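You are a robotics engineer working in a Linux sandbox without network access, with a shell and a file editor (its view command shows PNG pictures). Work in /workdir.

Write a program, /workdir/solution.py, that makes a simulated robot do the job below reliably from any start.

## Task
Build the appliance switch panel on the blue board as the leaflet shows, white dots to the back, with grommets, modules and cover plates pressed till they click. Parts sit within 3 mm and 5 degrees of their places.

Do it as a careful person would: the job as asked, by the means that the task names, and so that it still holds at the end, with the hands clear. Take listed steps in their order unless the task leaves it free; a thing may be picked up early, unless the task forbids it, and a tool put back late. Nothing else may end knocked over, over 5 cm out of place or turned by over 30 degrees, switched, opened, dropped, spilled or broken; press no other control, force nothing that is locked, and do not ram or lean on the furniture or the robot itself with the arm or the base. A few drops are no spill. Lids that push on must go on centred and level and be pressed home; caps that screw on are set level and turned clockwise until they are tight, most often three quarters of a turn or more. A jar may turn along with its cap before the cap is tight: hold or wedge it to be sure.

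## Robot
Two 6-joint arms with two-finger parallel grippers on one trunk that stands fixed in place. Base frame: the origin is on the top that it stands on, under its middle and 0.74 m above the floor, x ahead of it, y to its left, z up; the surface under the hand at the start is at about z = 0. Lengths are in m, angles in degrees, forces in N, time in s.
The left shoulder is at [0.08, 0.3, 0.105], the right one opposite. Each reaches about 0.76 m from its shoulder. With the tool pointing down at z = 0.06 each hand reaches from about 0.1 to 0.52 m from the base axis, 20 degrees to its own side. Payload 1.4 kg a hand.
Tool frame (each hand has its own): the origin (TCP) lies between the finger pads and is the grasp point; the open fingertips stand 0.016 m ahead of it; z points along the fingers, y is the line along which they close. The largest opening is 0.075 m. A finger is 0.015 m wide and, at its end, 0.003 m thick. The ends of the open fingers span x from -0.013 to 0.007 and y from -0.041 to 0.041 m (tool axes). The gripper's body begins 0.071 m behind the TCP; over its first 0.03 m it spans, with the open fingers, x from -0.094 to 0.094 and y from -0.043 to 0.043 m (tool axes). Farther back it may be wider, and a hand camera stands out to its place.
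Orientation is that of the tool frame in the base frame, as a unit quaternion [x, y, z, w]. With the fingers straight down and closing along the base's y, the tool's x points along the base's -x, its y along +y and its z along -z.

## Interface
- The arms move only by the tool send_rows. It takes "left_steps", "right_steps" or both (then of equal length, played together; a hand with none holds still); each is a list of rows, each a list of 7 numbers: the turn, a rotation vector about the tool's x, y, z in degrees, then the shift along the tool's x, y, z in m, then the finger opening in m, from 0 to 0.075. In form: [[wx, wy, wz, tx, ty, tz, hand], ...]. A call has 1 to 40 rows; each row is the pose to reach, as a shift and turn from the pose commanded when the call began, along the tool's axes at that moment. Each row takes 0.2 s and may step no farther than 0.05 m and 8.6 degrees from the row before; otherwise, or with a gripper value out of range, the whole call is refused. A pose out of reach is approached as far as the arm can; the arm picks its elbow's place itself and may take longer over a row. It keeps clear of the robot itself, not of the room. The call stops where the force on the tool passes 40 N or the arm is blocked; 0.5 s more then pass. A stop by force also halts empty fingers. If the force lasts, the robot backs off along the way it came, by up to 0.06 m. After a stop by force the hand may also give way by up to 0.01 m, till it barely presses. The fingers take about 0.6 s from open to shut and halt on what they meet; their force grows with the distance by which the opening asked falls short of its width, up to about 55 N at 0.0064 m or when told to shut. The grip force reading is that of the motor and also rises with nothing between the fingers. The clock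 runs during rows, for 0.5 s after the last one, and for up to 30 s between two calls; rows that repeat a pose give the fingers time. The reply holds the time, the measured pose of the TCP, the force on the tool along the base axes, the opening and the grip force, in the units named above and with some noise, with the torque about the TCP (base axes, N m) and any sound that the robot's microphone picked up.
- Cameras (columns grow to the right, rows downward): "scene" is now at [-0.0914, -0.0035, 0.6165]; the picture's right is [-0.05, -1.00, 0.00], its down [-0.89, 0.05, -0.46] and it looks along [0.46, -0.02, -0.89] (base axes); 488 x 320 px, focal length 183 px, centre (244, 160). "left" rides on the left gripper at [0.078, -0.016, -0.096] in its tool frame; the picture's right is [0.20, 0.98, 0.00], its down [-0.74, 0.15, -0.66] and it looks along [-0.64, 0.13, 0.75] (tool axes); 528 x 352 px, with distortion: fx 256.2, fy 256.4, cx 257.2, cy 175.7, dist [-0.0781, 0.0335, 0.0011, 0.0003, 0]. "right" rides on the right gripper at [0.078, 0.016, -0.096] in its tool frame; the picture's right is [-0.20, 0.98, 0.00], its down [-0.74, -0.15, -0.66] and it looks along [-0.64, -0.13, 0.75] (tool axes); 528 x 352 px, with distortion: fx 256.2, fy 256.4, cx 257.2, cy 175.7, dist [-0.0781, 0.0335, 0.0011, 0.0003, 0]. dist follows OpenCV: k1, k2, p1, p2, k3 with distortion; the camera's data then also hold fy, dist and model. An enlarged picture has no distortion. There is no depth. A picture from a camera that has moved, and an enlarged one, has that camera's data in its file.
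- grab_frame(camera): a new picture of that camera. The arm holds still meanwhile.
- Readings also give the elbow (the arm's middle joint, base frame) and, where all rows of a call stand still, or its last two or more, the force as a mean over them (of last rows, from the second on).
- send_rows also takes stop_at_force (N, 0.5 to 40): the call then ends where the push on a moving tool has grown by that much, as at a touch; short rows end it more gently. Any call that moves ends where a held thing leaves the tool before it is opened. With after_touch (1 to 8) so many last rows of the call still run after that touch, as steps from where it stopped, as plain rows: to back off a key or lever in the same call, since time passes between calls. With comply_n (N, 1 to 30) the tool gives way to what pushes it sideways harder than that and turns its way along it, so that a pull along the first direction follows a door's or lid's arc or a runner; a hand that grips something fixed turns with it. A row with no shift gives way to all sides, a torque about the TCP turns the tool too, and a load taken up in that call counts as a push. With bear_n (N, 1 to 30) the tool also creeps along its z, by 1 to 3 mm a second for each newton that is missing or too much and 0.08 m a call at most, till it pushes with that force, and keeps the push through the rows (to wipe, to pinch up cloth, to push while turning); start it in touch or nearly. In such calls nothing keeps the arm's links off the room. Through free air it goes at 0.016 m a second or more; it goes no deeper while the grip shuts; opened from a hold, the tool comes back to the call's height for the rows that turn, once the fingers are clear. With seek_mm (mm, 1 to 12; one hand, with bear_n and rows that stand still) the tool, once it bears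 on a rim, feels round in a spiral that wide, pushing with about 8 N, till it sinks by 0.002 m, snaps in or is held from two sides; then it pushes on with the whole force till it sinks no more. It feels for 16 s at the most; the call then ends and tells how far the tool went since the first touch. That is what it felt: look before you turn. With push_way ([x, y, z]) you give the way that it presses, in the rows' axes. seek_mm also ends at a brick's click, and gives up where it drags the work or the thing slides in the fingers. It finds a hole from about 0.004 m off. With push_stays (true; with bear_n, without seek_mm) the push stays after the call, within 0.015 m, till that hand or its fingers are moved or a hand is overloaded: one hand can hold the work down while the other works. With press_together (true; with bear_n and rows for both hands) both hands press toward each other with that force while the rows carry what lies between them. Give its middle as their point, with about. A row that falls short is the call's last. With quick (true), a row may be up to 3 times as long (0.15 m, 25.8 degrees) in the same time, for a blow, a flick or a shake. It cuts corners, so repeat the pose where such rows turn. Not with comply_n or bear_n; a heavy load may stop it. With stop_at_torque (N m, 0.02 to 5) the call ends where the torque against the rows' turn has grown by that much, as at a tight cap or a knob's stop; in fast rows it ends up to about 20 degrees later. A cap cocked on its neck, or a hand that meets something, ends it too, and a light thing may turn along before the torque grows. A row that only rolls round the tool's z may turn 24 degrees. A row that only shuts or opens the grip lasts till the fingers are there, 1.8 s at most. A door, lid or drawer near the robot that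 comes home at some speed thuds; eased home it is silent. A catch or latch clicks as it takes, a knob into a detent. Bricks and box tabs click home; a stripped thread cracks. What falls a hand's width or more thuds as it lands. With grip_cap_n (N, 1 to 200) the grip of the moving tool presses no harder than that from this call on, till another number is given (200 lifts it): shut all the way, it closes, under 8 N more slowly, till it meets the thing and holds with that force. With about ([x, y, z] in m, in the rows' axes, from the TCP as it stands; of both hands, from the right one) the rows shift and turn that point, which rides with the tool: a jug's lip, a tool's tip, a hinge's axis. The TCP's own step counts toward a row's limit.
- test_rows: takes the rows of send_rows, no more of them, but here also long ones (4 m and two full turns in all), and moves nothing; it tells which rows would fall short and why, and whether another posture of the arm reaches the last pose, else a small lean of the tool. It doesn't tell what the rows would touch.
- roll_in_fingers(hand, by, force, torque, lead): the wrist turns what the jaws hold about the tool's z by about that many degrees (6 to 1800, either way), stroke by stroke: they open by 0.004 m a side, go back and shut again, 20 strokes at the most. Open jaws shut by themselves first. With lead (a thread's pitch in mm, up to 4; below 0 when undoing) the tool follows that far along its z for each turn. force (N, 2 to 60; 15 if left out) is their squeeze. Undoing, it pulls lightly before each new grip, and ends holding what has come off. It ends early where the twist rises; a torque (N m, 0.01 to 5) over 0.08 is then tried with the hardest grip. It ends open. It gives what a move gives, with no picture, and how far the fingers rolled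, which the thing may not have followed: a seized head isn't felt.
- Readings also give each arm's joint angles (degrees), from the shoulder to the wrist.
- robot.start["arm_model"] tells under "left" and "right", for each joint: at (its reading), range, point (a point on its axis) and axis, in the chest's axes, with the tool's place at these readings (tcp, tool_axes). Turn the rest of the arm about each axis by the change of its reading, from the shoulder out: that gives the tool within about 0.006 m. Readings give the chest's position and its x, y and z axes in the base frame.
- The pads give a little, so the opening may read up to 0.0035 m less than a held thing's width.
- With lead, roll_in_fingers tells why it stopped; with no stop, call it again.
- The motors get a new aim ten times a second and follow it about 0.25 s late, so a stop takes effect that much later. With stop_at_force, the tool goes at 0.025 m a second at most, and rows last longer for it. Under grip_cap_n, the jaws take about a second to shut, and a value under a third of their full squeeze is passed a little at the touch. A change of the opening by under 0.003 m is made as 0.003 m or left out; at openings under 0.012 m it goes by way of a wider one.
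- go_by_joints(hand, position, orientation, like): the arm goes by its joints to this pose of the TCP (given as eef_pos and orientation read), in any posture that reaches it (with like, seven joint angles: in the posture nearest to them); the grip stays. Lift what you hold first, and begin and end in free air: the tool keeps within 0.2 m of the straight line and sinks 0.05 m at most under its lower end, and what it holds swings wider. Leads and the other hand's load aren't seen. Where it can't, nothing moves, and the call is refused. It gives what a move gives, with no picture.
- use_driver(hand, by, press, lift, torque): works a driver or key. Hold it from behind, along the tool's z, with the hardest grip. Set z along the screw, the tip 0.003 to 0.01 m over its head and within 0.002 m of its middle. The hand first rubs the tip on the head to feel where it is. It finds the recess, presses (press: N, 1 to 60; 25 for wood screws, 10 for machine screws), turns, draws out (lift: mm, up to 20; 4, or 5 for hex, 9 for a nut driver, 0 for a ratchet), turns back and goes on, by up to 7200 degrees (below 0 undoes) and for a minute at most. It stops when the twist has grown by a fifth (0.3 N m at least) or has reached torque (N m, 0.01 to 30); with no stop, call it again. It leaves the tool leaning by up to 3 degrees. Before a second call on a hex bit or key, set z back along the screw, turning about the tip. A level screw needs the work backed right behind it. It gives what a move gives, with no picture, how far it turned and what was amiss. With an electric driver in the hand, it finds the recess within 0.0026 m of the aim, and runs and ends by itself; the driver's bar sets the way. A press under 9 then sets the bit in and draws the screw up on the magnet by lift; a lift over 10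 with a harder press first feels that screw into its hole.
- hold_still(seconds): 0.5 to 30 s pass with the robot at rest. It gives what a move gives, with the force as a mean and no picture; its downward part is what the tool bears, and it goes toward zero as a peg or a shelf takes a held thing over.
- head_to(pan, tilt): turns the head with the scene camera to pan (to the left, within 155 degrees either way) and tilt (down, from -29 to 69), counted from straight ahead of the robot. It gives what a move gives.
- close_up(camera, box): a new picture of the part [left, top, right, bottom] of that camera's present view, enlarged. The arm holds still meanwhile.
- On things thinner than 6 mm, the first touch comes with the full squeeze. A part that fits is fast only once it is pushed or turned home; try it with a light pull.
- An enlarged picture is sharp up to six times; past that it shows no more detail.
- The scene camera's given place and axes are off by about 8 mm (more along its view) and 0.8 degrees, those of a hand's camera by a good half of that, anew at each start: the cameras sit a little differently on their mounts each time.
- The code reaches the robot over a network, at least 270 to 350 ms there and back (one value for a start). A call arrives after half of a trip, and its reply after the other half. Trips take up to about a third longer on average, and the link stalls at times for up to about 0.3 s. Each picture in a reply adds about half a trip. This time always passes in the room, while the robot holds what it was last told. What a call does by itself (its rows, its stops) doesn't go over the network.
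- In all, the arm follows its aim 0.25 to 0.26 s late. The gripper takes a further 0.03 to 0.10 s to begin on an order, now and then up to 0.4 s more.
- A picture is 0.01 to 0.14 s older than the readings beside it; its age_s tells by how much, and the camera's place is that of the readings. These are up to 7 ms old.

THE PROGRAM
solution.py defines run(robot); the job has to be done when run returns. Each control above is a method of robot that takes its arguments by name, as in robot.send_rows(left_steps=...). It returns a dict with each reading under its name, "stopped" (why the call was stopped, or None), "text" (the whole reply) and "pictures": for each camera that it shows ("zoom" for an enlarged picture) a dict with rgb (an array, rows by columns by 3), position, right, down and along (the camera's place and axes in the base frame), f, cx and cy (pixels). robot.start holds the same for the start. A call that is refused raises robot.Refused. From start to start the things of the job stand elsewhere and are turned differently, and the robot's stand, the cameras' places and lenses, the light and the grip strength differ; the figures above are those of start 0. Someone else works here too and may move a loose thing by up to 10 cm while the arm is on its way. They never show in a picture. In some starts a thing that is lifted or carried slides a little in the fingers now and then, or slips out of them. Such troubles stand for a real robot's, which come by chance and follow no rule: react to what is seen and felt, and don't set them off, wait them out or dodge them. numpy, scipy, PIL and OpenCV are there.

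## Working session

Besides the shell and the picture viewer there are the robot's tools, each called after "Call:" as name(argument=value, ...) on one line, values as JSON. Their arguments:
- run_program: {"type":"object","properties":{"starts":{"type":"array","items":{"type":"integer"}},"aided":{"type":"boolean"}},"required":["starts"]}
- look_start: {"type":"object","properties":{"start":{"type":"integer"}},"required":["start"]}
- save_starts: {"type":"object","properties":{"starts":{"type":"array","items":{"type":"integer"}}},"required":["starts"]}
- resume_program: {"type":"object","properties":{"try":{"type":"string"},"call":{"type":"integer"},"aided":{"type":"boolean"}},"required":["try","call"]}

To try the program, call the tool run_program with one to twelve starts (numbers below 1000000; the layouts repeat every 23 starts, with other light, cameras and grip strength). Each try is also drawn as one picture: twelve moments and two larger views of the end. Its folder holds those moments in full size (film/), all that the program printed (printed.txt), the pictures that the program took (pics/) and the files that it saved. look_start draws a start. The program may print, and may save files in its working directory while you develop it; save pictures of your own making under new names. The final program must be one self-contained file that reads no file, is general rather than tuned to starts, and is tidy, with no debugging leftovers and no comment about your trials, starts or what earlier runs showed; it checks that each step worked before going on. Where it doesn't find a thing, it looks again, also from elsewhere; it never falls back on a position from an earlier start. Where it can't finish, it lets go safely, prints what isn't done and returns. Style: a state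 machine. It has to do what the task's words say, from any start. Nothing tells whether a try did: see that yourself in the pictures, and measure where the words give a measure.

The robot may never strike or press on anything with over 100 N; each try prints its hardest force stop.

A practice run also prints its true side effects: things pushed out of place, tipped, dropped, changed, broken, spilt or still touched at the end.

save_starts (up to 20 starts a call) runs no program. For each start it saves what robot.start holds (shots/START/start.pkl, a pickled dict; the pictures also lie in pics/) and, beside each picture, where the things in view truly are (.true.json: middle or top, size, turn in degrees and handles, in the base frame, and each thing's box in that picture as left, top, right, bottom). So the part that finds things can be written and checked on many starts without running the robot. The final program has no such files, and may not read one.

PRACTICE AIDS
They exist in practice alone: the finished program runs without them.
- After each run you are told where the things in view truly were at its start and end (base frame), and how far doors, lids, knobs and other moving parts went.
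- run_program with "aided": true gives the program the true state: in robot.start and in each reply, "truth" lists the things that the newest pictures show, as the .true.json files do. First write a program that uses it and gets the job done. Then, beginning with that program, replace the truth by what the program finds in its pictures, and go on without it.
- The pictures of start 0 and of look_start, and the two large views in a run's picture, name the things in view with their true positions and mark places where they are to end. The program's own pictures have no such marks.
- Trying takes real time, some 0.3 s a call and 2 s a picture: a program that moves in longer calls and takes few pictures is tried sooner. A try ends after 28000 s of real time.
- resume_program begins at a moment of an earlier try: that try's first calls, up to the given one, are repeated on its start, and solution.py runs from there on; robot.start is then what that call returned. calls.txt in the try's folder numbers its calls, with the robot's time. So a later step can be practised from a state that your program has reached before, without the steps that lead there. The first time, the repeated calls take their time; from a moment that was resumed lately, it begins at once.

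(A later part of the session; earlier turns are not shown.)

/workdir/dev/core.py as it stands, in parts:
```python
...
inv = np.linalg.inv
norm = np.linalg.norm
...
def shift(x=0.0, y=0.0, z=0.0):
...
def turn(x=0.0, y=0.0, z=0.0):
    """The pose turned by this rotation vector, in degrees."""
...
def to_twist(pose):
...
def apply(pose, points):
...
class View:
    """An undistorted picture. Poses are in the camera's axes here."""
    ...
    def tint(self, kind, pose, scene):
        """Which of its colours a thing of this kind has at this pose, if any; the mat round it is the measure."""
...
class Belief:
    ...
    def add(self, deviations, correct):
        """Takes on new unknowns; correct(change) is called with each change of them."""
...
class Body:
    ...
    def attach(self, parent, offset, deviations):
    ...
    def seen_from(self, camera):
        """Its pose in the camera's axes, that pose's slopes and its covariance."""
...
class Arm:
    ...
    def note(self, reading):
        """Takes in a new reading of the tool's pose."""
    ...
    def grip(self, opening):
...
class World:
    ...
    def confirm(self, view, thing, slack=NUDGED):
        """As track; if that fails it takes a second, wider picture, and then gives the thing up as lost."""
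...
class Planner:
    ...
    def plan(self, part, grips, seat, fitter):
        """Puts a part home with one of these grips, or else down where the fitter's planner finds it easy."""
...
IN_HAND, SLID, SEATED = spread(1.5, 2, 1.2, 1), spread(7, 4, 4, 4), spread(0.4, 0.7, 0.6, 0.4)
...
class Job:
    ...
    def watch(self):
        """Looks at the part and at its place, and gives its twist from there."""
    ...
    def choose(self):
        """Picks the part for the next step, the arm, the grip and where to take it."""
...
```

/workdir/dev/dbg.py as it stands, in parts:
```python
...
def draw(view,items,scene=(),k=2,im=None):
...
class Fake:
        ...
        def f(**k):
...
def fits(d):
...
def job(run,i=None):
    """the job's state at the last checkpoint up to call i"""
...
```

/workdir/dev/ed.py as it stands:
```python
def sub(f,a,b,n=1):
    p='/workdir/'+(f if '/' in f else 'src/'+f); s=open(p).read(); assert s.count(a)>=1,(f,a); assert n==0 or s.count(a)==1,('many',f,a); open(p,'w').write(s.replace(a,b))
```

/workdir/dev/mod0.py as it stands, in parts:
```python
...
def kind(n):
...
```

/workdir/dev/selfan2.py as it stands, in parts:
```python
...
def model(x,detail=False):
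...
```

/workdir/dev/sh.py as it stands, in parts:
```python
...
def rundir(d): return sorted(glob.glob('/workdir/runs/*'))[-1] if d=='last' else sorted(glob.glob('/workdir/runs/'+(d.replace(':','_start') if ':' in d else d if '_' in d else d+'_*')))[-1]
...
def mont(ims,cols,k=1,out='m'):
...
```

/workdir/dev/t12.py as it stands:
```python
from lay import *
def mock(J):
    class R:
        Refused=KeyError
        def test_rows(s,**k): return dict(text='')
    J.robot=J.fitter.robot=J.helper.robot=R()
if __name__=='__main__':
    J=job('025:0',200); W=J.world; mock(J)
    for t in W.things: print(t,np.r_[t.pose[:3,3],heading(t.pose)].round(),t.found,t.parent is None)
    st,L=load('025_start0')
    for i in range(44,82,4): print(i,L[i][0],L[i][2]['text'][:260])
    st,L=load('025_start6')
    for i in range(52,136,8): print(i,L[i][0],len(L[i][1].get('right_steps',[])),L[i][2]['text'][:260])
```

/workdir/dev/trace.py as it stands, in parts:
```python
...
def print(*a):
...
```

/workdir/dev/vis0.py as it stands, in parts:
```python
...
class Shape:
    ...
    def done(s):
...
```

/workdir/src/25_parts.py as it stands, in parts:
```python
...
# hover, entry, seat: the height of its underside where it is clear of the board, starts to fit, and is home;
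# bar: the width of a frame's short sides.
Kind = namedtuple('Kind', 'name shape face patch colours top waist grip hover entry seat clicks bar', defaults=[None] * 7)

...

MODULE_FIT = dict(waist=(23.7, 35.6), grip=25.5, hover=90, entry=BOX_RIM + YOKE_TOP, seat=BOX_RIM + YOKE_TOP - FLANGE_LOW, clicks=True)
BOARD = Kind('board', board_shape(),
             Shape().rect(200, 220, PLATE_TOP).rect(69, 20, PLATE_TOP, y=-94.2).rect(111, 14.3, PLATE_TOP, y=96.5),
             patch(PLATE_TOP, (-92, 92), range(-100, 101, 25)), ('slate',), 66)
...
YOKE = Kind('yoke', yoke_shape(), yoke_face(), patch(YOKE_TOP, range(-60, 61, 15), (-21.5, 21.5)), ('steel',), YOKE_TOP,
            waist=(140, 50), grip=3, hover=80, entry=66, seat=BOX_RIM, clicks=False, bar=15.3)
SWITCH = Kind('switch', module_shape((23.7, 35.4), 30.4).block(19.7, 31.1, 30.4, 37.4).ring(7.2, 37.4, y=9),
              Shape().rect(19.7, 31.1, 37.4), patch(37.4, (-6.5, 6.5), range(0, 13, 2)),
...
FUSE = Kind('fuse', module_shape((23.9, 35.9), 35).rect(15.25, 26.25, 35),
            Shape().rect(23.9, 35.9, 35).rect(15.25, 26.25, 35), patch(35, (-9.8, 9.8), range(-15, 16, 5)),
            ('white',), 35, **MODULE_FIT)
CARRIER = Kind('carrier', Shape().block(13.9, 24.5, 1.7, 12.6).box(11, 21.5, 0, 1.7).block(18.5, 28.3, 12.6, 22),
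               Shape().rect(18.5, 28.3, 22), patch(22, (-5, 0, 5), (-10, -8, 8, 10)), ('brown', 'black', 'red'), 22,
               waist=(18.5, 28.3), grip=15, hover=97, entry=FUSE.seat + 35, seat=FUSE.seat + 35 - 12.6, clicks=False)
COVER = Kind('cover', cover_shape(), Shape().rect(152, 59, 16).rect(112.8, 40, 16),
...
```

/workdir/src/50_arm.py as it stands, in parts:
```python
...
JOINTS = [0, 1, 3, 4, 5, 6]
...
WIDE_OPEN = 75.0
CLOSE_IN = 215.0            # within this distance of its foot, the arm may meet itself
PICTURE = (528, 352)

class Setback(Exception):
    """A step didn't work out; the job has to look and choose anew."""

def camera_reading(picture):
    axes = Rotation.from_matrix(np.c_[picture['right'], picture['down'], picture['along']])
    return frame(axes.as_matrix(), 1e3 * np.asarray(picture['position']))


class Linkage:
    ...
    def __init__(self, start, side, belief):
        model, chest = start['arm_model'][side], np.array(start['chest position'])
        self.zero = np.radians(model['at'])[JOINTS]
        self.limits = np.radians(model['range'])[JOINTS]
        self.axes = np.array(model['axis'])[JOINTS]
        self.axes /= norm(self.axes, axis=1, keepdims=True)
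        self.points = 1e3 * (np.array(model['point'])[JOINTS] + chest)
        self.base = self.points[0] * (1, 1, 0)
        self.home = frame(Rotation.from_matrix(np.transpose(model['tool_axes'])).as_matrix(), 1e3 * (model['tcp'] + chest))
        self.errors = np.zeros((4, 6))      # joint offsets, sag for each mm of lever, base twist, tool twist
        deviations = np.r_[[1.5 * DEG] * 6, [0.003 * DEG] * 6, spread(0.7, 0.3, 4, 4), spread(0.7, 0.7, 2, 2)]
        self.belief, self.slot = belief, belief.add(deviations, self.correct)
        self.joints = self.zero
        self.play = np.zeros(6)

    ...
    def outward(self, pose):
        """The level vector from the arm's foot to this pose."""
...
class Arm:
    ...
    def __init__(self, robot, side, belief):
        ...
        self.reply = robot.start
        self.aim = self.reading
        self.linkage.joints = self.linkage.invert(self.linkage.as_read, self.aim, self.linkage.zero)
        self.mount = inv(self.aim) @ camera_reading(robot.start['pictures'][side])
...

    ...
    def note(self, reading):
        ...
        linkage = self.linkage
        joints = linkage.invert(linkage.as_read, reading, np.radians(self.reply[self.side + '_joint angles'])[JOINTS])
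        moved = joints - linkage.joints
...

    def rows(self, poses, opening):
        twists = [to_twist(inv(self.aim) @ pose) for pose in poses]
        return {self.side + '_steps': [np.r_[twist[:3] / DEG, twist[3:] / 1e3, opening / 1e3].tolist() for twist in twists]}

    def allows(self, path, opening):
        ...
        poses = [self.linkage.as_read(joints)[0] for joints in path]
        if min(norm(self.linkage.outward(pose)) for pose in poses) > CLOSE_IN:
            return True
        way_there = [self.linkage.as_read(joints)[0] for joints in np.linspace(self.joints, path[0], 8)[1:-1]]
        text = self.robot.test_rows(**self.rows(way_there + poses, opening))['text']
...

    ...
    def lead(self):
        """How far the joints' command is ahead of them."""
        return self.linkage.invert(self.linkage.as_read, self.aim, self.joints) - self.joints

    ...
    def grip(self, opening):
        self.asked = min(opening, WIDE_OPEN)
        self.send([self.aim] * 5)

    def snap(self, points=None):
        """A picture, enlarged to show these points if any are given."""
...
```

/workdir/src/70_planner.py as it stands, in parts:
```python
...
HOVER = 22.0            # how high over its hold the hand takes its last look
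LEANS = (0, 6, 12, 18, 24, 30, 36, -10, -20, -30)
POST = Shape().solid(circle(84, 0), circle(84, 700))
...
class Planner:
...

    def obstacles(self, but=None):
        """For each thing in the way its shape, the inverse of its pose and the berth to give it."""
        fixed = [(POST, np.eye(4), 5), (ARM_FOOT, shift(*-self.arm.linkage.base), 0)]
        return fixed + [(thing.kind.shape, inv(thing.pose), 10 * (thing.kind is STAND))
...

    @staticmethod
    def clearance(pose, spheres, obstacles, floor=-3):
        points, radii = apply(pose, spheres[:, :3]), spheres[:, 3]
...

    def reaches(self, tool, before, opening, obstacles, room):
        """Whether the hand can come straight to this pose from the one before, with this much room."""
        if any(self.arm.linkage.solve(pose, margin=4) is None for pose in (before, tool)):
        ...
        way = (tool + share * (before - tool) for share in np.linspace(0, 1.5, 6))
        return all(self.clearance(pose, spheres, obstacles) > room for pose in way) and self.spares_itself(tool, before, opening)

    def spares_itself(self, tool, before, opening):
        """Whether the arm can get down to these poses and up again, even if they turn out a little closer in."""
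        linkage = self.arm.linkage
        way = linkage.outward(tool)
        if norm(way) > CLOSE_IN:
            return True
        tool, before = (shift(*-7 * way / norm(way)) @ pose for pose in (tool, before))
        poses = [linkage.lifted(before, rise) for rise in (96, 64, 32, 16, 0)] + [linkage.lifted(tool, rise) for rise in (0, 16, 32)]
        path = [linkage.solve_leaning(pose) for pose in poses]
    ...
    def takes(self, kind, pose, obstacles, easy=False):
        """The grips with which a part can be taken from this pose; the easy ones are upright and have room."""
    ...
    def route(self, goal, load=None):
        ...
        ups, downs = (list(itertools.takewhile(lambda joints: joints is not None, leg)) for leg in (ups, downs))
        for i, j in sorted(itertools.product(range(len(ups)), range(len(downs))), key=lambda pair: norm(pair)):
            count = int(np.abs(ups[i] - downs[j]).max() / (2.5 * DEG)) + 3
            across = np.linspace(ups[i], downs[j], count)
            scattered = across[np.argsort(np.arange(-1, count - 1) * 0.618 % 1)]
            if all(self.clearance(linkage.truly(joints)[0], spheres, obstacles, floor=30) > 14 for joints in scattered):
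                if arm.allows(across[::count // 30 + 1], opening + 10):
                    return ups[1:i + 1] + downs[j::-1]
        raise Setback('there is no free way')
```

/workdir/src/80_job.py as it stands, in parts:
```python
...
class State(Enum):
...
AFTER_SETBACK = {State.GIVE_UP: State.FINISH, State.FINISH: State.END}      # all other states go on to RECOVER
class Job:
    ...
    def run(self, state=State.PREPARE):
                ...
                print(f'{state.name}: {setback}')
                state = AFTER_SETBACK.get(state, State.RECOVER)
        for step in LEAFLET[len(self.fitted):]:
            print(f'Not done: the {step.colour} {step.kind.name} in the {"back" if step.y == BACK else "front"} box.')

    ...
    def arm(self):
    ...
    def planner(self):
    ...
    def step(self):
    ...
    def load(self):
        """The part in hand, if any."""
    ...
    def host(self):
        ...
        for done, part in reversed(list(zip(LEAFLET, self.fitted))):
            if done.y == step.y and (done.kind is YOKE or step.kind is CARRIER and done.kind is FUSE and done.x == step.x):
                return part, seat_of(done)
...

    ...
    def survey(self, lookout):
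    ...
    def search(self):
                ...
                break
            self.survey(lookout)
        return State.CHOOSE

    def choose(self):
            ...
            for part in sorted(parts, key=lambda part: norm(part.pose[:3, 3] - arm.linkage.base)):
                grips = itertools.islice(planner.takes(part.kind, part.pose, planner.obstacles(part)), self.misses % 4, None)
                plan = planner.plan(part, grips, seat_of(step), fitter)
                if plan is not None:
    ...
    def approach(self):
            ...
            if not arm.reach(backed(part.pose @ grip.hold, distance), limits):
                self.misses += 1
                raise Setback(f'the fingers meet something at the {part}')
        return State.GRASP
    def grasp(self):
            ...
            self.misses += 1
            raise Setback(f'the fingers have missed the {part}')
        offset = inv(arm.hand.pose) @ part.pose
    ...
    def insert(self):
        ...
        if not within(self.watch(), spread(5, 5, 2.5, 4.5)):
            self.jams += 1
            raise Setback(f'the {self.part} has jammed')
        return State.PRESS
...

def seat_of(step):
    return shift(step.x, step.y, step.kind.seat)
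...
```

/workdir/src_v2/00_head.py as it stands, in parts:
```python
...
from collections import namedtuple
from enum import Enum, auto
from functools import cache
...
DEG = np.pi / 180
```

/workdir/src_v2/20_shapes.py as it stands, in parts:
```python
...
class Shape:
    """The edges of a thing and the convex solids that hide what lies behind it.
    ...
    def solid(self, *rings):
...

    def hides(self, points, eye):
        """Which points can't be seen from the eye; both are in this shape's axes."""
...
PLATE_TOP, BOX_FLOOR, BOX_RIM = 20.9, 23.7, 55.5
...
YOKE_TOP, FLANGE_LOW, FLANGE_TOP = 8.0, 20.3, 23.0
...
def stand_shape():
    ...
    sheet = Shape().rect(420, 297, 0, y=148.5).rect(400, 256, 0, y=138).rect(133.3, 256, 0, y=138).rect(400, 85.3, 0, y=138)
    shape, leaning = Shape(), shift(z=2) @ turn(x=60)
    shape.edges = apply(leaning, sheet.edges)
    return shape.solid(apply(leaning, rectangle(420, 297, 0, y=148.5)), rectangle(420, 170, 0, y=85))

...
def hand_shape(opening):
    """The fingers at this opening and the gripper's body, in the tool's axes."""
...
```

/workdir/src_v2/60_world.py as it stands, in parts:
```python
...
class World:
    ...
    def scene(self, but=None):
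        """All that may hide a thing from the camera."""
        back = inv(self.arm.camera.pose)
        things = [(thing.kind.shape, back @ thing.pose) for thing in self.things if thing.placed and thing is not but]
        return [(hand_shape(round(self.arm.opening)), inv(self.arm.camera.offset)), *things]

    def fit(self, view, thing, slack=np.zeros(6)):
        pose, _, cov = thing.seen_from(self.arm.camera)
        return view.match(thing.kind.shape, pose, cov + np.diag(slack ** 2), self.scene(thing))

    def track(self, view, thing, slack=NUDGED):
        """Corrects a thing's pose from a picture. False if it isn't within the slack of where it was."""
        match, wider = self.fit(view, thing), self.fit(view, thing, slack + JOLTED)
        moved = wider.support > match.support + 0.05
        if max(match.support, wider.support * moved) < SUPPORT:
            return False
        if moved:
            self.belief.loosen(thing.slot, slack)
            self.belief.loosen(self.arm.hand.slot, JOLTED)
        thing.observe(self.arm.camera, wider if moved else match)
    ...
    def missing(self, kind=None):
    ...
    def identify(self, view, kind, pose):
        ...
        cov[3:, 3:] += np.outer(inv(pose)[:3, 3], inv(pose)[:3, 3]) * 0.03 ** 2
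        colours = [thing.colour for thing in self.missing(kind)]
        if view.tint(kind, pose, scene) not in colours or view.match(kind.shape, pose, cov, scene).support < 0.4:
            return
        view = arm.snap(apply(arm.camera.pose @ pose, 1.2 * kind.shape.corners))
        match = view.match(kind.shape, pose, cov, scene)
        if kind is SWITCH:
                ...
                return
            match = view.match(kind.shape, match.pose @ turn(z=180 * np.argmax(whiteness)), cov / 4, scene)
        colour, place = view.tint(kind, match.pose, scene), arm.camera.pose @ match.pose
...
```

```bash
cd /workdir/dev && python3 - <<'E'
from dbg import *
for run,a,b in(('025:13',714,780),('025:1',732,770)):
    F=fits(run); print(run,sorted({f['i'] for f in F if a<=f['i']<=b}))
E
sed -n '/^\[714/,/^\[778/p' ../runs/025_start13/trace.txt | cut -c1-170
```

```text
025:13 [714, 717, 720, 723, 727, 735, 738, 740, 746, 752, 755, 758, 761, 768, 772, 777]
025:1 [732, 734, 736, 741, 744, 746, 748, 750, 755, 758, 760, 762, 767]
[714 t1140] align 
     714 [-0.1   0.8  -0.06 -1.35 -1.32 39.86] F [ 2.9  0.5 -0.6] [0.82 0.7  0.62]
     717 [ 0.24  0.11  0.12 -1.01 -1.52 22.13] F [ 1.1  0.2 -0.4] [0.9  0.9  0.61]
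     720 [ 0.15 -0.1  -0.27 -1.1  -0.83 16.94] F [1.9 0.6 0.3] [0.81 0.67 0.59]
     723 [-0.13  0.39  0.21 -2.94  0.5  14.46] F [-1.  -0.1 -1.3] [0.9  0.68 0.58]
     727 [ 0.17 -0.02  0.17  0.44 -0.09 15.92] F [ 1.   1.  -0.7] [0.88 0.79 0.6 ]
[728 t1158] insert 
     735 [-0.32 -1.   -0.41  0.03 -2.31  4.87] F [-0.5 -0.2  1.5] [0.88 0.68 0.55]
INSERT: the brass cover has jammed
[736 t1171] recover 
[737 t1174] search 
   missing []
[737 t1174] choose 
[737 t1174] carry open 58.5 in hand [0. 0. 0. 0. 0. 0.]
[738 t1176] align 
     738 [-0.04 -0.06  0.18 -1.32  0.52 42.96] F [-0.2  0.7 -0.1] [0.83 0.72 0.64]
     740 [ 0.03 -0.08  0.36  1.01 -0.57 25.79] F [ 0.1  0.2 -0.3] [0.9  0.84 0.63]
     746 [ 0.19 -0.2   0.23  0.14 -0.06 17.92] F [-0.2 -1.  -0.9] [0.9  0.87 0.6 ]
[747 t1187] insert 
     752 [-0.49 -0.05 -0.19 -0.23 -1.07  5.33] F [-0.8 -0.1  1.6] [0.89 0.63 0.55]
INSERT: the brass cover has jammed
[753 t1196] recover 
[754 t1199] search 
   missing []
[754 t1199] choose 
[754 t1199] carry open 58.5 in hand [0. 0. 0. 0. 0. 0.]
[755 t1201] align 
     755 [-0.35  0.67 -0.12 -2.67 -1.7  40.44] F [1.4 1.3 0.5] [0.82 0.77 0.62]
     758 [ 0.21 -0.18  0.16 -0.49 -0.38 24.22] F [ 0.6 -0.3 -0.6] [0.88 0.87 0.59]
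     761 [-0.08  0.31  0.05 -5.88 -0.33 16.85] F [ 0.4  0.1 -1.1] [0.84 0.72 0.59]
     768 [ 0.56 -0.48  0.56 -4.74 -2.2  17.22] F [-0.4 -0.6  0.3] [0.86 0.73 0.61]
     772 [ 0.17 -0.2   0.06 -3.75 -1.74 15.55] F [-1.1 -1.2  0.1] [0.85 0.59 0.59]
[773 t1225] insert 
     777 [-0.26 -0.26 -0.32 -2.9  -0.15 13.86] F [-1.  -0.1  1.6] [0.81 0.68 0.6 ]
INSERT: the brass cover has jammed
[778 t1232] recover 
```

```bash
cd /workdir/dev && python3 ov.py 025:13 2 1.2 727 735 768 777
```

```text
727 fit<track board sup 0.88 share 0.11 [-0.16 -0.15 -0.11 -0.64 -0.62  0.02]
727 fit<track yoke sup 0.67 share 0.14 [-0.68  0.45  0.22 -0.27  4.26 -1.19]
727 fit<track cover sup 0.60 share 0.80 [-0.1   0.08  0.05  0.01  0.01 -0.14]
735 fit<track board sup 0.90 share 0.11 [-0.27  0.02 -0.23  0.98  0.11 -0.27]
735 fit<track yoke sup 0.82 share 0.06 [-0.09  0.13  0.43 -0.71 -0.11  0.96]
735 fit<track cover sup 0.58 share 0.75 [-1.63  0.21  0.09 -0.04 -0.32  0.68]
768 fit<track board sup 0.88 share 0.08 [-0.14 -0.14 -0.03 -0.37 -2.04 -0.04]
768 fit<track yoke sup 0.82 share 0.15 [-0.52 -0.61 -0.67 -1.71  3.56 -0.57]
768 fit<track cover sup 0.61 share 0.80 [ 0.21 -0.09 -0.1   0.01  0.01  0.04]
777 fit<track board sup 0.82 share 0.07 [-0.08 -0.11  0.1   0.46 -1.91 -0.44]
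777 fit<track yoke sup 0.63 share 0.16 [ 0.23 -0.03 -1.21 -0.1  -0.42  0.59]
777 fit<track cover sup 0.60 share 0.80 [ 0.44 -0.   -0.02  0.01  0.14 -0.22]
```

View /workdir/pics/m.png

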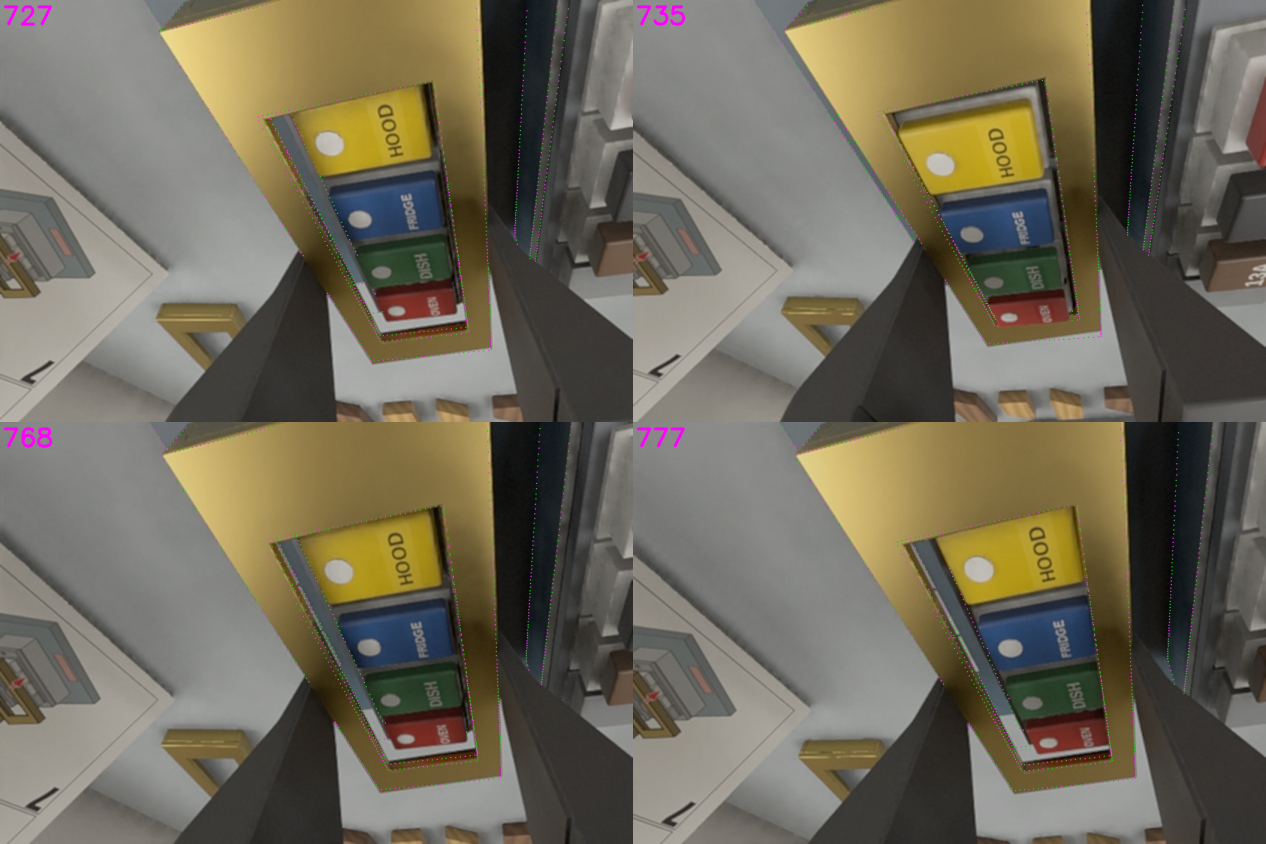

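```bash
cd /workdir && cp -r src src_v3 && cd dev && python3 - <<'E'
from ed import sub
# composite
sub('20_shapes.py','''    def hides(self, points, eye):''','''    def add(self, other, pose):
        """Takes in another shape at this pose."""
        self.edges = np.r_[self.edges, apply(pose, other.edges)]
        self.solids += [planes @ inv(pose) for planes in other.solids]
        self.corners = np.r_[self.corners, apply(pose, other.corners)]
        return self

    def hides(self, points, eye):''')
sub('20_shapes.py','''    shape, leaning = Shape(), shift(z=2) @ turn(x=60)
    shape.edges = apply(leaning, sheet.edges)
    return shape.solid(''','''    leaning = shift(z=2) @ turn(x=60)
    return Shape().add(sheet, leaning).solid(''')
sub('60_world.py','''        things = [(thing.kind.shape, back @ thing.pose) for thing in self.things if thing.placed and thing is not but]
        return [(hand_shape(round(self.arm.opening)), inv(self.arm.camera.offset)), *things]

    def fit(self, view, thing, slack=np.zeros(6)):
        pose, _, cov = thing.seen_from(self.arm.camera)
        return view.match(thing.kind.shape, pose, cov + np.diag(slack ** 2), self.scene(thing))
''','''        things = [(thing.kind.shape, back @ thing.pose) for thing in self.things
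                  if thing.placed and thing is not but and (but is None or thing.parent is not but)]
        return [(hand_shape(round(self.arm.opening)), inv(self.arm.camera.offset)), *things]

    def built(self, thing):
        """A thing's shape with the parts that ride on it."""
        shape = Shape().add(thing.kind.shape, np.eye(4))
        for part in self.things:
            if part.found and part.parent is thing:
                shape.add(part.kind.shape, part.offset)
        return shape

    def fit(self, view, thing, slack=np.zeros(6)):
        pose, _, cov = thing.seen_from(self.arm.camera)
        return view.match(self.built(thing), pose, cov + np.diag(slack ** 2), self.scene(thing))
''')
sub('60_world.py','''        colours = [thing.colour for thing in self.missing(kind)]
        if view.tint(kind, pose, scene) not in colours or view.match(kind.shape, pose, cov, scene).support < 0.4:
            return
        view = arm.snap(apply(arm.camera.pose @ pose, 1.2 * kind.shape.corners))
        match = view.match(kind.shape, pose, cov, scene)''','''        colours, shape = [thing.colour for thing in self.missing(kind)], self.built(self.missing(kind)[0])
        if view.tint(kind, pose, scene) not in colours or view.match(shape, pose, cov, scene).support < 0.4:
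            return
        view = arm.snap(apply(arm.camera.pose @ pose, 1.2 * shape.corners))
        match = view.match(shape, pose, cov, scene)''')
sub('60_world.py','''view.match(kind.shape, match.pose @ turn(z=180''','''view.match(shape, match.pose @ turn(z=180''')
sub('80_job.py','''            if done.y == step.y and (done.kind is YOKE or step.kind is CARRIER and done.kind is FUSE and done.x == step.x):''',
'''            if done.y == step.y and done.kind is step.kind.host and (done.kind is YOKE or done.x == step.x):''')
sub('25_parts.py','''# bar: the width of a frame's short sides.
Kind = namedtuple('Kind', 'name shape face patch colours top waist grip hover entry seat clicks bar', defaults=[None] * 7)''',
'''# bar: the width of a frame's short sides; host: the part that it fits into.
Kind = namedtuple('Kind', 'name shape face patch colours top waist grip hover entry seat clicks bar host', defaults=[None] * 8)''')
sub('25_parts.py','''MODULE_FIT = dict(waist=(23.7, 35.6), grip=25.5, hover=90, entry=BOX_RIM + YOKE_TOP, seat=BOX_RIM + YOKE_TOP - FLANGE_LOW, clicks=True)
''','')
sub('25_parts.py','''SWITCH = Kind(''','''MODULE_FIT = dict(waist=(23.7, 35.6), grip=25.5, hover=90, entry=BOX_RIM + YOKE_TOP, seat=BOX_RIM + YOKE_TOP - FLANGE_LOW,
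                  clicks=True, host=YOKE)
SWITCH = Kind(''')
sub('25_parts.py','''seat=FUSE.seat + 35 - 12.6, clicks=False)''','''seat=FUSE.seat + 35 - 12.6, clicks=False, host=FUSE)''')
# rows
sub('50_arm.py','''        twists = [to_twist(inv(self.aim) @ pose) for pose in poses]
        return {self.side + '_steps': [np.r_[twist[:3] / DEG, twist[3:] / 1e3, opening / 1e3].tolist() for twist in twists]}
''','''        rows, turned = [], np.zeros(3)
        for pose in poses:
            twist = to_twist(inv(self.aim) @ pose)
            way = twist[:3] / DEG
            turned = min(way, way - 360 * way / (norm(way) + 1e-9), key=lambda choice: norm(choice - turned))
            rows.append(np.r_[turned, twist[3:] / 1e3, min(opening, WIDE_OPEN) / 1e3].tolist())
        return {self.side + '_steps': rows}
''')
sub('50_arm.py','''        if min(norm(self.linkage.outward(pose)) for pose in poses) > CLOSE_IN:
            return True
''','')
sub('50_arm.py','''        self.asked = min(opening, WIDE_OPEN)
''','''        self.asked = opening
''')
sub('50_arm.py','''CLOSE_IN = 215.0            # within this distance of its foot, the arm may meet itself
''','''CLOSE_IN = 215.0            # within this distance of its foot or the head's post, the arm may meet the robot
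LEAST_BEND = 30 * DEG       # of the elbow; straighter than this, the arm follows its aim badly
''')
sub('50_arm.py','''        self.axes = np.array(model['axis'])[JOINTS]
''','''        self.limits[2, 0] = LEAST_BEND
        self.axes = np.array(model['axis'])[JOINTS]
''')
sub('50_arm.py','''    @staticmethod
    def invert(model, goal, joints):''','''    def read(self, pose, near):
        """The joint readings that go with this reading of the tool; failing those, the ones given as near."""
        joints = self.invert(self.as_read, pose, near)
        return near if joints is None else joints

    @staticmethod
    def invert(model, goal, joints):''')
sub('50_arm.py','''self.linkage.invert(self.linkage.as_read, self.aim, self.linkage.zero)''','''self.linkage.read(self.aim, self.linkage.zero)''')
sub('50_arm.py','''linkage.invert(linkage.as_read, reading, np''','''linkage.read(reading, np''')
sub('50_arm.py','''self.linkage.invert(self.linkage.as_read, self.aim, self.joints) - self.joints''','''self.linkage.read(self.aim, self.joints) - self.joints''')
# planner
sub('70_planner.py','''(POST, np.eye(4), 5)''','''(POST, np.eye(4), 0)''')
sub('70_planner.py','''    def reaches(self, tool, before, opening, obstacles, room):
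        """Whether the hand can come straight to this pose from the one before, with this much room."""''','''    def reaches(self, tool, before, opening, obstacles, room):
        """Whether the hand can come straight to this pose from the one before, with this much room."""''')
sub('70_planner.py','''        return all(self.clearance(pose, spheres, obstacles) > room for pose in way) and self.spares_itself(tool, before, opening)

    def spares_itself(self, tool, before, opening):
        """Whether the arm can get down to these poses and up again, even if they turn out a little closer in."""
        linkage = self.arm.linkage
        way = linkage.outward(tool)
        if norm(way) > CLOSE_IN:
            return True
        tool, before = (shift(*-7 * way / norm(way)) @ pose for pose in (tool, before))
''','''        clear = all(self.clearance(pose, spheres, obstacles) > room for pose in way)
        return clear and self.spares_itself(tool, before, opening, min(2 + 4 * room, 7))

    def spares_itself(self, tool, before, opening, margin):
        """Whether the arm can get down to these poses and up again, even if they turn out that much closer in."""
        linkage = self.arm.linkage
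        way = min(linkage.outward(tool), tool[:3, 3] * (1, 1, 0), key=norm)
        if norm(way) > CLOSE_IN:
            return True
        tool, before = (shift(*-margin * way / norm(way)) @ pose for pose in (tool, before))
''')
sub('70_planner.py','''        for i, j in sorted(itertools.product(range(len(ups)), range(len(downs))), key=lambda pair: norm(pair)):
''','''        heights = sorted(itertools.product(range(len(ups)), range(len(downs))), key=norm)
        for room, (i, j) in itertools.product((14, 3), heights):
''')
sub('70_planner.py','''obstacles, floor=30) > 14 for joints''','''obstacles, floor=30) > room for joints''')
sub('70_planner.py','''LEANS = (0, 6, 12, 18, 24, 30, 36, -10, -20, -30)''','''LEANS = (0, 6, 12, 18, 24, 30, 36, -10, -20, -30, -40)''')
# job
sub('80_job.py','''            self.survey(lookout)
        return State.CHOOSE
''','''            with suppress(NoWay):
                self.survey(lookout)
        return State.CHOOSE
''')
sub('00_head.py','''from enum import''','''from contextlib import suppress
from enum import''')
sub('50_arm.py','''def camera_reading(''','''class NoWay(Setback):
    """The arm has stayed where it was, as it has no free way to its goal."""


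def camera_reading(''')
sub('70_planner.py',"raise Setback('there is no free way')","raise NoWay('there is no free way')")
sub('80_job.py','''                grips = itertools.islice(planner.takes(part.kind, part.pose, planner.obstacles(part)), self.misses % 4, None)
''','''                grips = rotated(planner.takes(part.kind, part.pose, planner.obstacles(part)), self.misses)
''')
sub('80_job.py','''def seat_of(step):''','''def rotated(choices, count):
    """The choices, with so many of the first moved to the end."""
    first = list(itertools.islice(choices, count))
    return itertools.chain(choices, first)


def seat_of(step):''')
sub('80_job.py','''                self.misses += 1
                raise Setback(f'the fingers meet''','''                raise Setback(f'the fingers meet''')
sub('80_job.py','''            self.misses += 1
            raise Setback(f'the fingers have''','''            raise Setback(f'the fingers have''')
sub('80_job.py','''                state = AFTER_SETBACK.get(state, State.RECOVER)
''','''                self.misses += state in (State.APPROACH, State.GRASP)
                self.jams += state in (State.INSERT, State.PRESS)
                state = AFTER_SETBACK.get(state, State.RECOVER)
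''')
sub('80_job.py','''            self.jams += 1
''','',0)
E
grep -n "share" ../src/60_world.py; python3 build.py; python3 - <<'E'
from dbg import *
from t12 import mock
st,L=load('025_start0'); print(np.array(st['arm_model']['right']['range']))
E
```

```text
90:                if match.share > 0.8 and match.support < 0.6:
92:                elif match.share > 0.5 and match.support > 0.6:
113:        match = max(matches, key=lambda match: match.support * (match.share > 0.3))
114:        if match.support > SUPPORT and match.share > 0.3:
155:        if sure and match.share > 0.75 and colour in colours:
[[-148.  173.]
 [ -88.  118.]
 [   0.    0.]
 [   2.  175.]
 [ -88.   88.]
 [   2.  178.]
 [-118.  118.]]
```

```bash
cd /workdir/dev && cat > rp.py <<'E'
"""replays logged replies into a checkpointed job"""
from dbg import *
from t12 import mock
class Replay:
    def __init__(s,run,i):
        s.J=job(run,i); mock(s.J); s.st,s.L=load(rundir(run).split('/')[-1]); s.i=i
    def to(s,j):
        a=s.J.arm
        while s.i<=j:
            n,k,r,t=s.L[s.i]; s.i+=1
            if n=='send_rows': a.reply=r; a.note(a.reading)
            if n=='close_up': p=r['pictures']['zoom']; a.note(camera_reading(p)@inv(a.mount)); v=p
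        v=View(v); a.snap=lambda *x:v
        return v
    def pics(s,b): return [(i,s.L[i][3]) for i in range(s.i,b) if s.L[i][0]=='close_up']
if __name__=='__main__':
  ims=[]
  for run,a,b in(('025:13',696,780),('025:1',718,770),('025:1',630,672),('025:14',691,735)):
    R=Replay(run,a); J=R.J; J.choose(); W=J.world; print(run,J.part)
    for i,tag in R.pics(b):
        v=R.to(i); t0=time.time()
        if tag=='approach': W.confirm(v,J.part)
        elif tag=='grasp':
            J.part.attach(J.arm.hand,inv(J.plan.grip.hold),SLID); W.confirm(v,J.part,SLID)
        elif tag in('align','insert'):
            m=W.fit(v,J.board); e=J.watch(); C=J.board.seen_from(J.part)[2]
            print(i,tag,e*U,'sup %.2f share %.2f'%(m.support,m.share),np.sqrt(np.diag(C))*U,'%.2fs'%(time.time()-t0))
            if i in(735,777,741,767): ims.append(draw(v,[(W.built(J.board),J.board.seen_from(J.arm.camera)[0])],W.scene(J.board)))
  mont(ims,2,1.2)
E
python3 rp.py
```

```text
025:13 brass cover
714 align [-0.03  1.05  0.16 -1.53 -1.15 39.57] sup 0.65 share 0.42 [0.29 0.17 0.12 0.31 0.51 0.28] 3.87s
717 align [ 0.32  0.32  0.28 -1.2  -1.7  21.81] sup 0.66 share 0.35 [0.24 0.15 0.11 0.25 0.36 0.24] 4.47s
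720 align [ 0.18  0.17 -0.1  -1.38 -0.44 16.06] sup 0.64 share 0.41 [0.21 0.13 0.1  0.22 0.3  0.21] 4.09s
723 align [-0.09  0.38  0.28 -1.15  0.46 14.6 ] sup 0.66 share 0.40 [0.19 0.12 0.09 0.2  0.27 0.2 ] 4.80s
727 align [ 0.12  0.14  0.21  0.38  0.53 15.64] sup 0.66 share 0.38 [0.18 0.12 0.09 0.21 0.26 0.19] 4.71s
735 insert [-0.14 -0.83  0.02 -0.15 -0.76  5.39] sup 0.63 share 0.42 [0.18 0.12 0.09 0.19 0.22 0.18] 4.76s
738 align [ 0.08  0.11  0.61 -1.35  0.74 42.61] sup 0.64 share 0.40 [0.17 0.12 0.09 0.22 0.29 0.18] 4.17s
740 align [ 0.19  0.08  0.65  0.9  -0.58 25.52] sup 0.66 share 0.39 [0.16 0.12 0.09 0.2  0.24 0.17] 4.45s
746 align [ 0.37 -0.03  0.46 -0.04  0.13 17.48] sup 0.66 share 0.38 [0.15 0.11 0.09 0.2  0.22 0.17] 5.01s
752 insert [-0.06 -0.07  0.09 -0.19  0.    5.85] sup 0.61 share 0.42 [0.15 0.11 0.09 0.18 0.19 0.16] 3.99s
755 align [-0.01  0.77  0.29 -2.69 -1.55 40.05] sup 0.64 share 0.41 [0.15 0.11 0.09 0.2  0.24 0.17] 3.33s
758 align [ 0.54 -0.1   0.42 -0.59 -0.38 23.83] sup 0.66 share 0.36 [0.14 0.11 0.09 0.19 0.21 0.16] 3.77s
761 align [ 0.36  0.19  0.34 -1.65 -0.4  16.34] sup 0.64 share 0.42 [0.14 0.11 0.08 0.18 0.19 0.15] 4.17s
768 align [ 0.51  0.06  0.29  0.69 -0.36 15.92] sup 0.64 share 0.37 [0.14 0.11 0.08 0.19 0.19 0.15] 4.63s
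772 align [ 0.02  0.65 -0.39  3.02  0.73 14.8 ] sup 0.66 share 0.34 [0.13 0.1  0.08 0.18 0.18 0.15] 4.65s
777 insert [-0.14  1.21 -0.76  3.57  1.48 13.41] sup 0.66 share 0.33 [0.13 0.1  0.08 0.18 0.18 0.15] 4.67s
025:1 brass cover
732 align [-0.64  0.2  -0.24 -1.94 -1.8  38.35] sup 0.69 share 0.68 [0.4  0.19 0.12 0.32 0.73 0.4 ] 3.55s
734 align [-0.05 -0.43  0.08  1.16 -1.26 25.73] sup 0.67 share 0.69 [0.33 0.16 0.11 0.25 0.53 0.32] 3.65s
736 align [ 0.29  0.45 -0.01 -0.27 -1.61 16.14] sup 0.67 share 0.61 [0.29 0.15 0.1  0.22 0.42 0.29] 3.97s
741 insert [ 0.86 -0.8  -0.21  0.88 -1.34  9.9 ] sup 0.68 share 0.61 [0.27 0.14 0.09 0.2  0.36 0.26] 3.97s
744 align [-0.1   0.38 -0.34  0.78 -3.43 41.67] sup 0.69 share 0.73 [0.25 0.14 0.1  0.22 0.45 0.24] 3.41s
746 align [-0.12  0.26 -0.27  1.22 -2.43 22.68] sup 0.64 share 0.66 [0.23 0.13 0.09 0.2  0.35 0.23] 3.86s
748 align [-0.04  1.24  0.59  2.55 -0.95 20.68] sup 0.66 share 0.66 [0.22 0.12 0.08 0.19 0.32 0.21] 4.06s
750 align [ 0.32  1.19  0.3   1.97 -1.07 13.66] sup 0.65 share 0.60 [0.21 0.12 0.08 0.18 0.29 0.2 ] 4.38s
755 insert [ 0.43 -0.34 -0.07  3.42 -1.42  9.95] sup 0.66 share 0.60 [0.2  0.12 0.08 0.18 0.27 0.2 ] 4.37s
758 align [ 0.37  0.5  -0.04 -0.28 -1.96 40.41] sup 0.69 share 0.71 [0.19 0.12 0.09 0.19 0.33 0.2 ] 3.84s
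760 align [ 0.19  0.69  0.03 -0.17 -2.03 23.93] sup 0.67 share 0.65 [0.19 0.12 0.08 0.18 0.28 0.19] 4.14s
762 align [ 0.2   0.84  0.1  -0.87 -2.19 14.28] sup 0.68 share 0.58 [0.18 0.11 0.08 0.17 0.25 0.19] 4.28s
767 insert [ 0.45  0.53  0.29 -0.34 -2.1  -0.38] sup 0.67 share 0.56 [0.18 0.11 0.08 0.16 0.21 0.18] 4.55s
025:1 brass cover
653 align [-0.5  -0.05 -0.2  -0.7   1.42 41.96] sup 0.71 share 0.65 [0.25 0.16 0.12 0.34 0.44 0.26] 2.99s
655 align [-0.26  0.39  0.14 -0.97  0.49 23.47] sup 0.70 share 0.60 [0.21 0.14 0.11 0.26 0.31 0.22] 3.42s
661 align [ 0.04 -0.24 -0.16 -0.06  0.58 18.2 ] sup 0.69 share 0.58 [0.19 0.13 0.1  0.23 0.26 0.2 ] 3.51s
667 insert [-0.25  0.02 -0.28  0.04  0.74  0.17] sup 0.70 share 0.45 [0.17 0.13 0.1  0.21 0.21 0.19] 3.63s
025:14 brass coverTraceback (most recent call last):
  File "/workdir/dev/rp.py", line 22, in <module>
    if tag=='approach': W.confirm(v,J.part)
                        ~~~~~~~~~^^^^^^^^^^
  File "/workdir/dev/core.py", line 959, in confirm
    raise Setback(f'the {thing} is not where it was')
core.Setback: the brass cover is not where it was
```

View /workdir/pics/m.png

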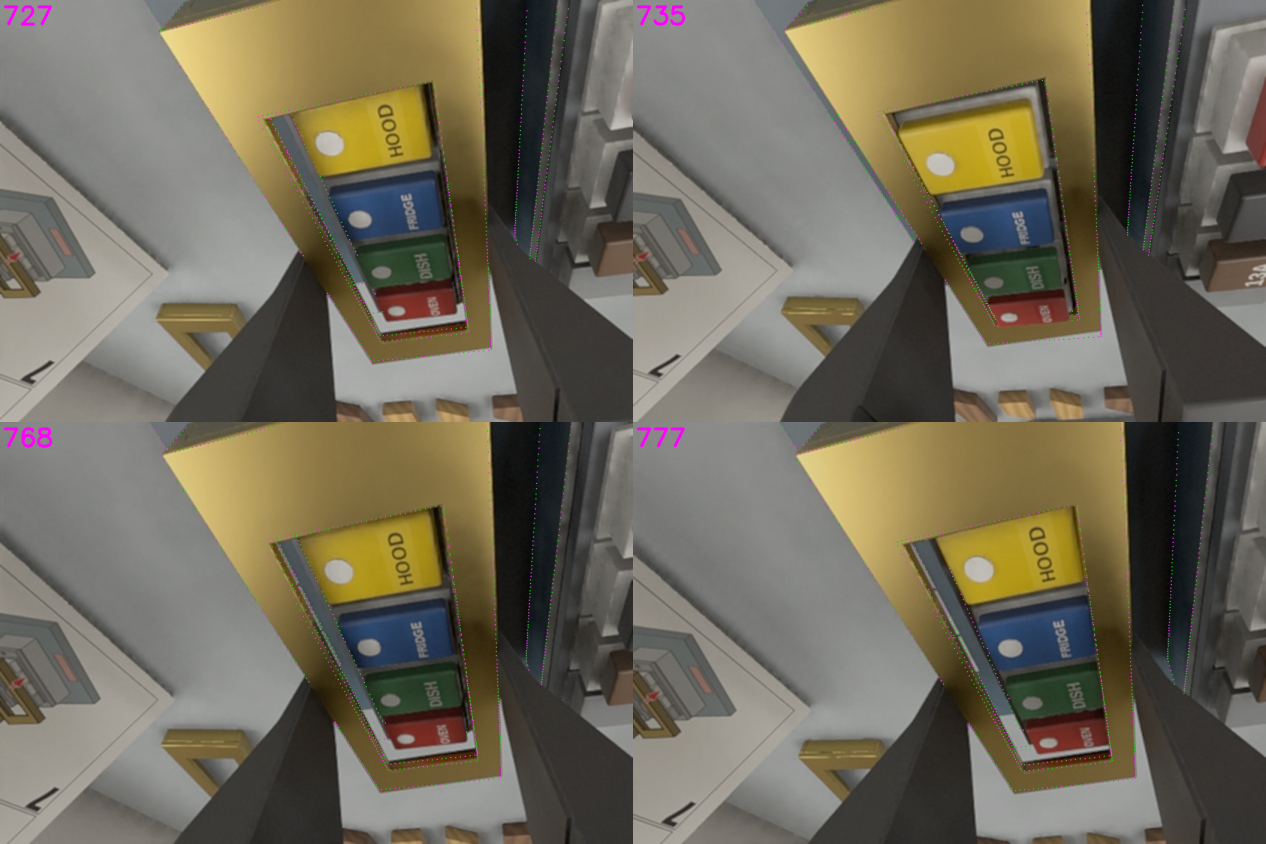

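```bash
cd /workdir/dev && python3 lg.py 025:13 728:736 | cut -c1-150; python3 lg.py 025:13 747:753 | cut -c1-150; python3 lg.py 025:1 662:672 | cut -c1-150;  python3 lg.py 025:1 737:742 | cut -c1-150; python3 lg.py 025:1 763:770 | cut -c1-150; sed -i "s/,('025:14',691,735))/)/" rp.py; python3 rp.py >/dev/null
```

```text
728 insert send_rows 4 [0.  0.2 0.2 1.2 0.8 6.3 0. ]  t1160.8 [ 355.7 -138.3   86.7] F [ 1.  -0.4 -0.6] o58.5 g 53.5 
729 insert send_rows 3 [-0.6 -0.  -0.3 -0.5  1.6  1.3  0. ]  t1162.3 [ 354.8 -139.2   86.8] F [ 0.5  0.5 -0.7] o58.5 g 53.9 
730 insert send_rows 3 [0.  0.1 0.3 0.7 0.2 5.8 0. ]  t1163.8 [ 354.7 -138.7   82.5] F [1.6 1.  0.2] o58.5 g 52.9 
731 insert send_rows 4 [ 0.1 -0.1 -0.3  0.8  0.5  6.   0. ]  t1165.5 [ 354.8 -138.5   81.9] F [ 0.7 -0.1  5.3] o58.5 g 54.1 
732 insert send_rows 3 [-0.5  0.  -0.2  0.2  1.1  5.5  0. ]  t1167.0 [ 354.7 -138.9   80.9] F [-2.6  0.2  4.4] o58.5 g 53.4 
733 insert send_rows 3 [-1.1 -0.2  0.  -0.4  1.   4.6  0. ]  t1168.5 [ 354.7 -138.9   80.7] F [-2.3 -1.6  7.2] o58.5 g 54.1 
734 insert send_rows 6 [  0.8   0.6   0.5   3.3   1.5 -11.5   0. ]  t1170.6 [ 354.9 -139.5   81.4] F [-0.5 -0.2  1.5] o58.5 g 54.1 
747 insert send_rows 5 [-0.1  0.2  0.3  1.6 -0.2  8.3  0. ]  t1190.1 [ 355.8 -136.7   88.6] F [0.  0.3 0. ] o58.5 g 54.0 
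748 insert send_rows 3 [-0.1  0.2  0.3  1.8  1.4  3.2  0. ]  t1191.6 [ 354.6 -137.1   84.4] F [ 0.4 -0.3 -1. ] o58.5 g 53.7 
749 insert send_rows 3 [-0.   0.1 -0.1  1.3  0.3  3.6  0. ]  t1193.1 [ 354.7 -138.1   82.1] F [ 0.1  0.3 -0.5] o58.5 g 53.5 
750 insert send_rows 4 [-0.1 -0.2 -0.2  1.   0.4  6.   0. ]  t1194.8 [ 354.7 -138.    81.6] F [0.4 1.4 6.3] o58.5 g 54.4 
751 insert send_rows 4 [-1.   0.7  0.5  2.4  2.7 -3.9  0. ]  t1196.5 [ 354.8 -138.6   81.8] F [-0.8 -0.1  1.6] o58.5 g 53.8 
662 insert send_rows 5 [-0.2  0.  -0.   1.3 -0.4  8.7  0. ]  t1103.2 [ 409.8 -201.7   87. ] F [ 0.   0.1 -0.9] o58.6 g 52.8 
663 insert send_rows 3 [-0.2  0.1  0.3  0.9  0.2  5.5  0. ]  t1104.7 [ 409.6 -201.8   83.4] F [ 0.  -0.3 -0.3] o58.6 g 53.1 
664 insert send_rows 3 [-0.  -0.   0.2  0.4  0.1  2.   0. ]  t1106.2 [ 409.5 -201.5   81. ] F [-0.5  0.5 -0.7] o58.6 g 52.9 
665 insert send_rows 3 [-0.  -0.   0.2  0.6  0.1  4.1  0. ]  t1107.6 [ 410.3 -201.9   77.5] F [ 0.1  0.2 -0.5] o58.6 g 53.2 
666 insert send_rows 4 [-1.3  1.  -0.1  2.6  2.   5.3  0. ]  t1109.3 [ 409.7 -201.7   76.3] F [0.1 0.4 1.4] o58.6 g 53.6 
668 press send_rows 5 [-1.4  1.   0.1  1.6  4.1  7.3  0. ]  t1112.4 [ 409.4 -201.4   76. ] F [ 0.9 -0.9  6.1] o58.6 g 52.7 
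669 press send_rows 5 [-1.7  0.9  0.1  4.1  2.9  8.4  0. ]  t1114.3 [ 409.4 -201.8   75.4] F [-1.   0.   7.1] o58.6 g 52.9 
670 press send_rows 5 [-1.7  1.2  0.3  3.7  3.2  8.5  0. ]  t1116.2 [ 409.4 -202.3   75. ] F [-0.1  0.  11.9] o58.6 g 52.7 
671 press send_rows 5 [-1.6  1.3  0.2  3.6  3.2  8.2  0. ]  t1118.0 [ 409.5 -203.1   73.9] F [ 2.7  0.5 15.6] o58.6 g 52.3 
737 insert send_rows 5 [-0.4  0.  -0.2 -1.4  0.5  8.5  0. ]  t1244.1 [ 331.8 -154.4   85.7] F [ 1.1 -0.4  1.4] o58.6 g 52.7 
738 insert send_rows 4 [-0.1 -0.4 -0.1 -1.2 -0.1  5.9  0. ]  t1245.7 [ 331.5 -153.3   85.5] F [ 1.6 -0.9  5.3] o58.6 g 53.0 
739 insert send_rows 3 [ 0.2 -0.3 -0.1 -1.1 -0.6  5.7  0. ]  t1247.2 [ 331.4 -153.4   85.4] F [-2.2 -2.9  7.1] o58.6 g 53.1 
740 insert send_rows 5 [ 0.1 -0.9  0.5 -2.6 -3.2 -7.3  0. ]  t1249.1 [ 331.5 -154.    86. ] F [ 0.6 -0.6  4. ] o58.6 g 53.0 
763 insert send_rows 4 [-0.2  0.3 -0.1 -0.9  0.6  6.   0. ]  t1284.1 [ 331.1 -154.7   84.1] F [-0.2  0.  -0.7] o58.6 g 53.0 
764 insert send_rows 3 [-0.   0.1  0.  -0.9  0.1  3.9  0. ]  t1285.6 [ 331.1 -155.    80.4] F [ 0.2 -0.5  0.1] o58.6 g 53.1 
765 insert send_rows 3 [ 0.1  0.1  0.1 -0.8  0.1  4.8  0. ]  t1287.1 [ 331.1 -154.7   76.3] F [ 0.2 -0.1  1.6] o58.6 g 53.3 
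766 insert send_rows 5 [ 1.  -1.9  0.5 -5.8 -3.5  5.2  0. ]  t1289.0 [ 330.9 -154.8   75.9] F [0.  0.6 2.3] o58.6 g 53.3 
768 press send_rows 5 [ 1.  -1.2  0.2 -4.9 -3.   6.2  0. ]  t1292.0 [ 330.7 -154.7   75. ] F [1.2 0.4 5.1] o58.6 g 53.2 
769 press send_rows 5 [ 1.3 -2.   0.1 -5.9 -4.2  8.1  0. ]  t1293.9 [ 330.7 -156.2   73.6] F [-0.9  0.1  7.8] o58.6 g 52.9 
```

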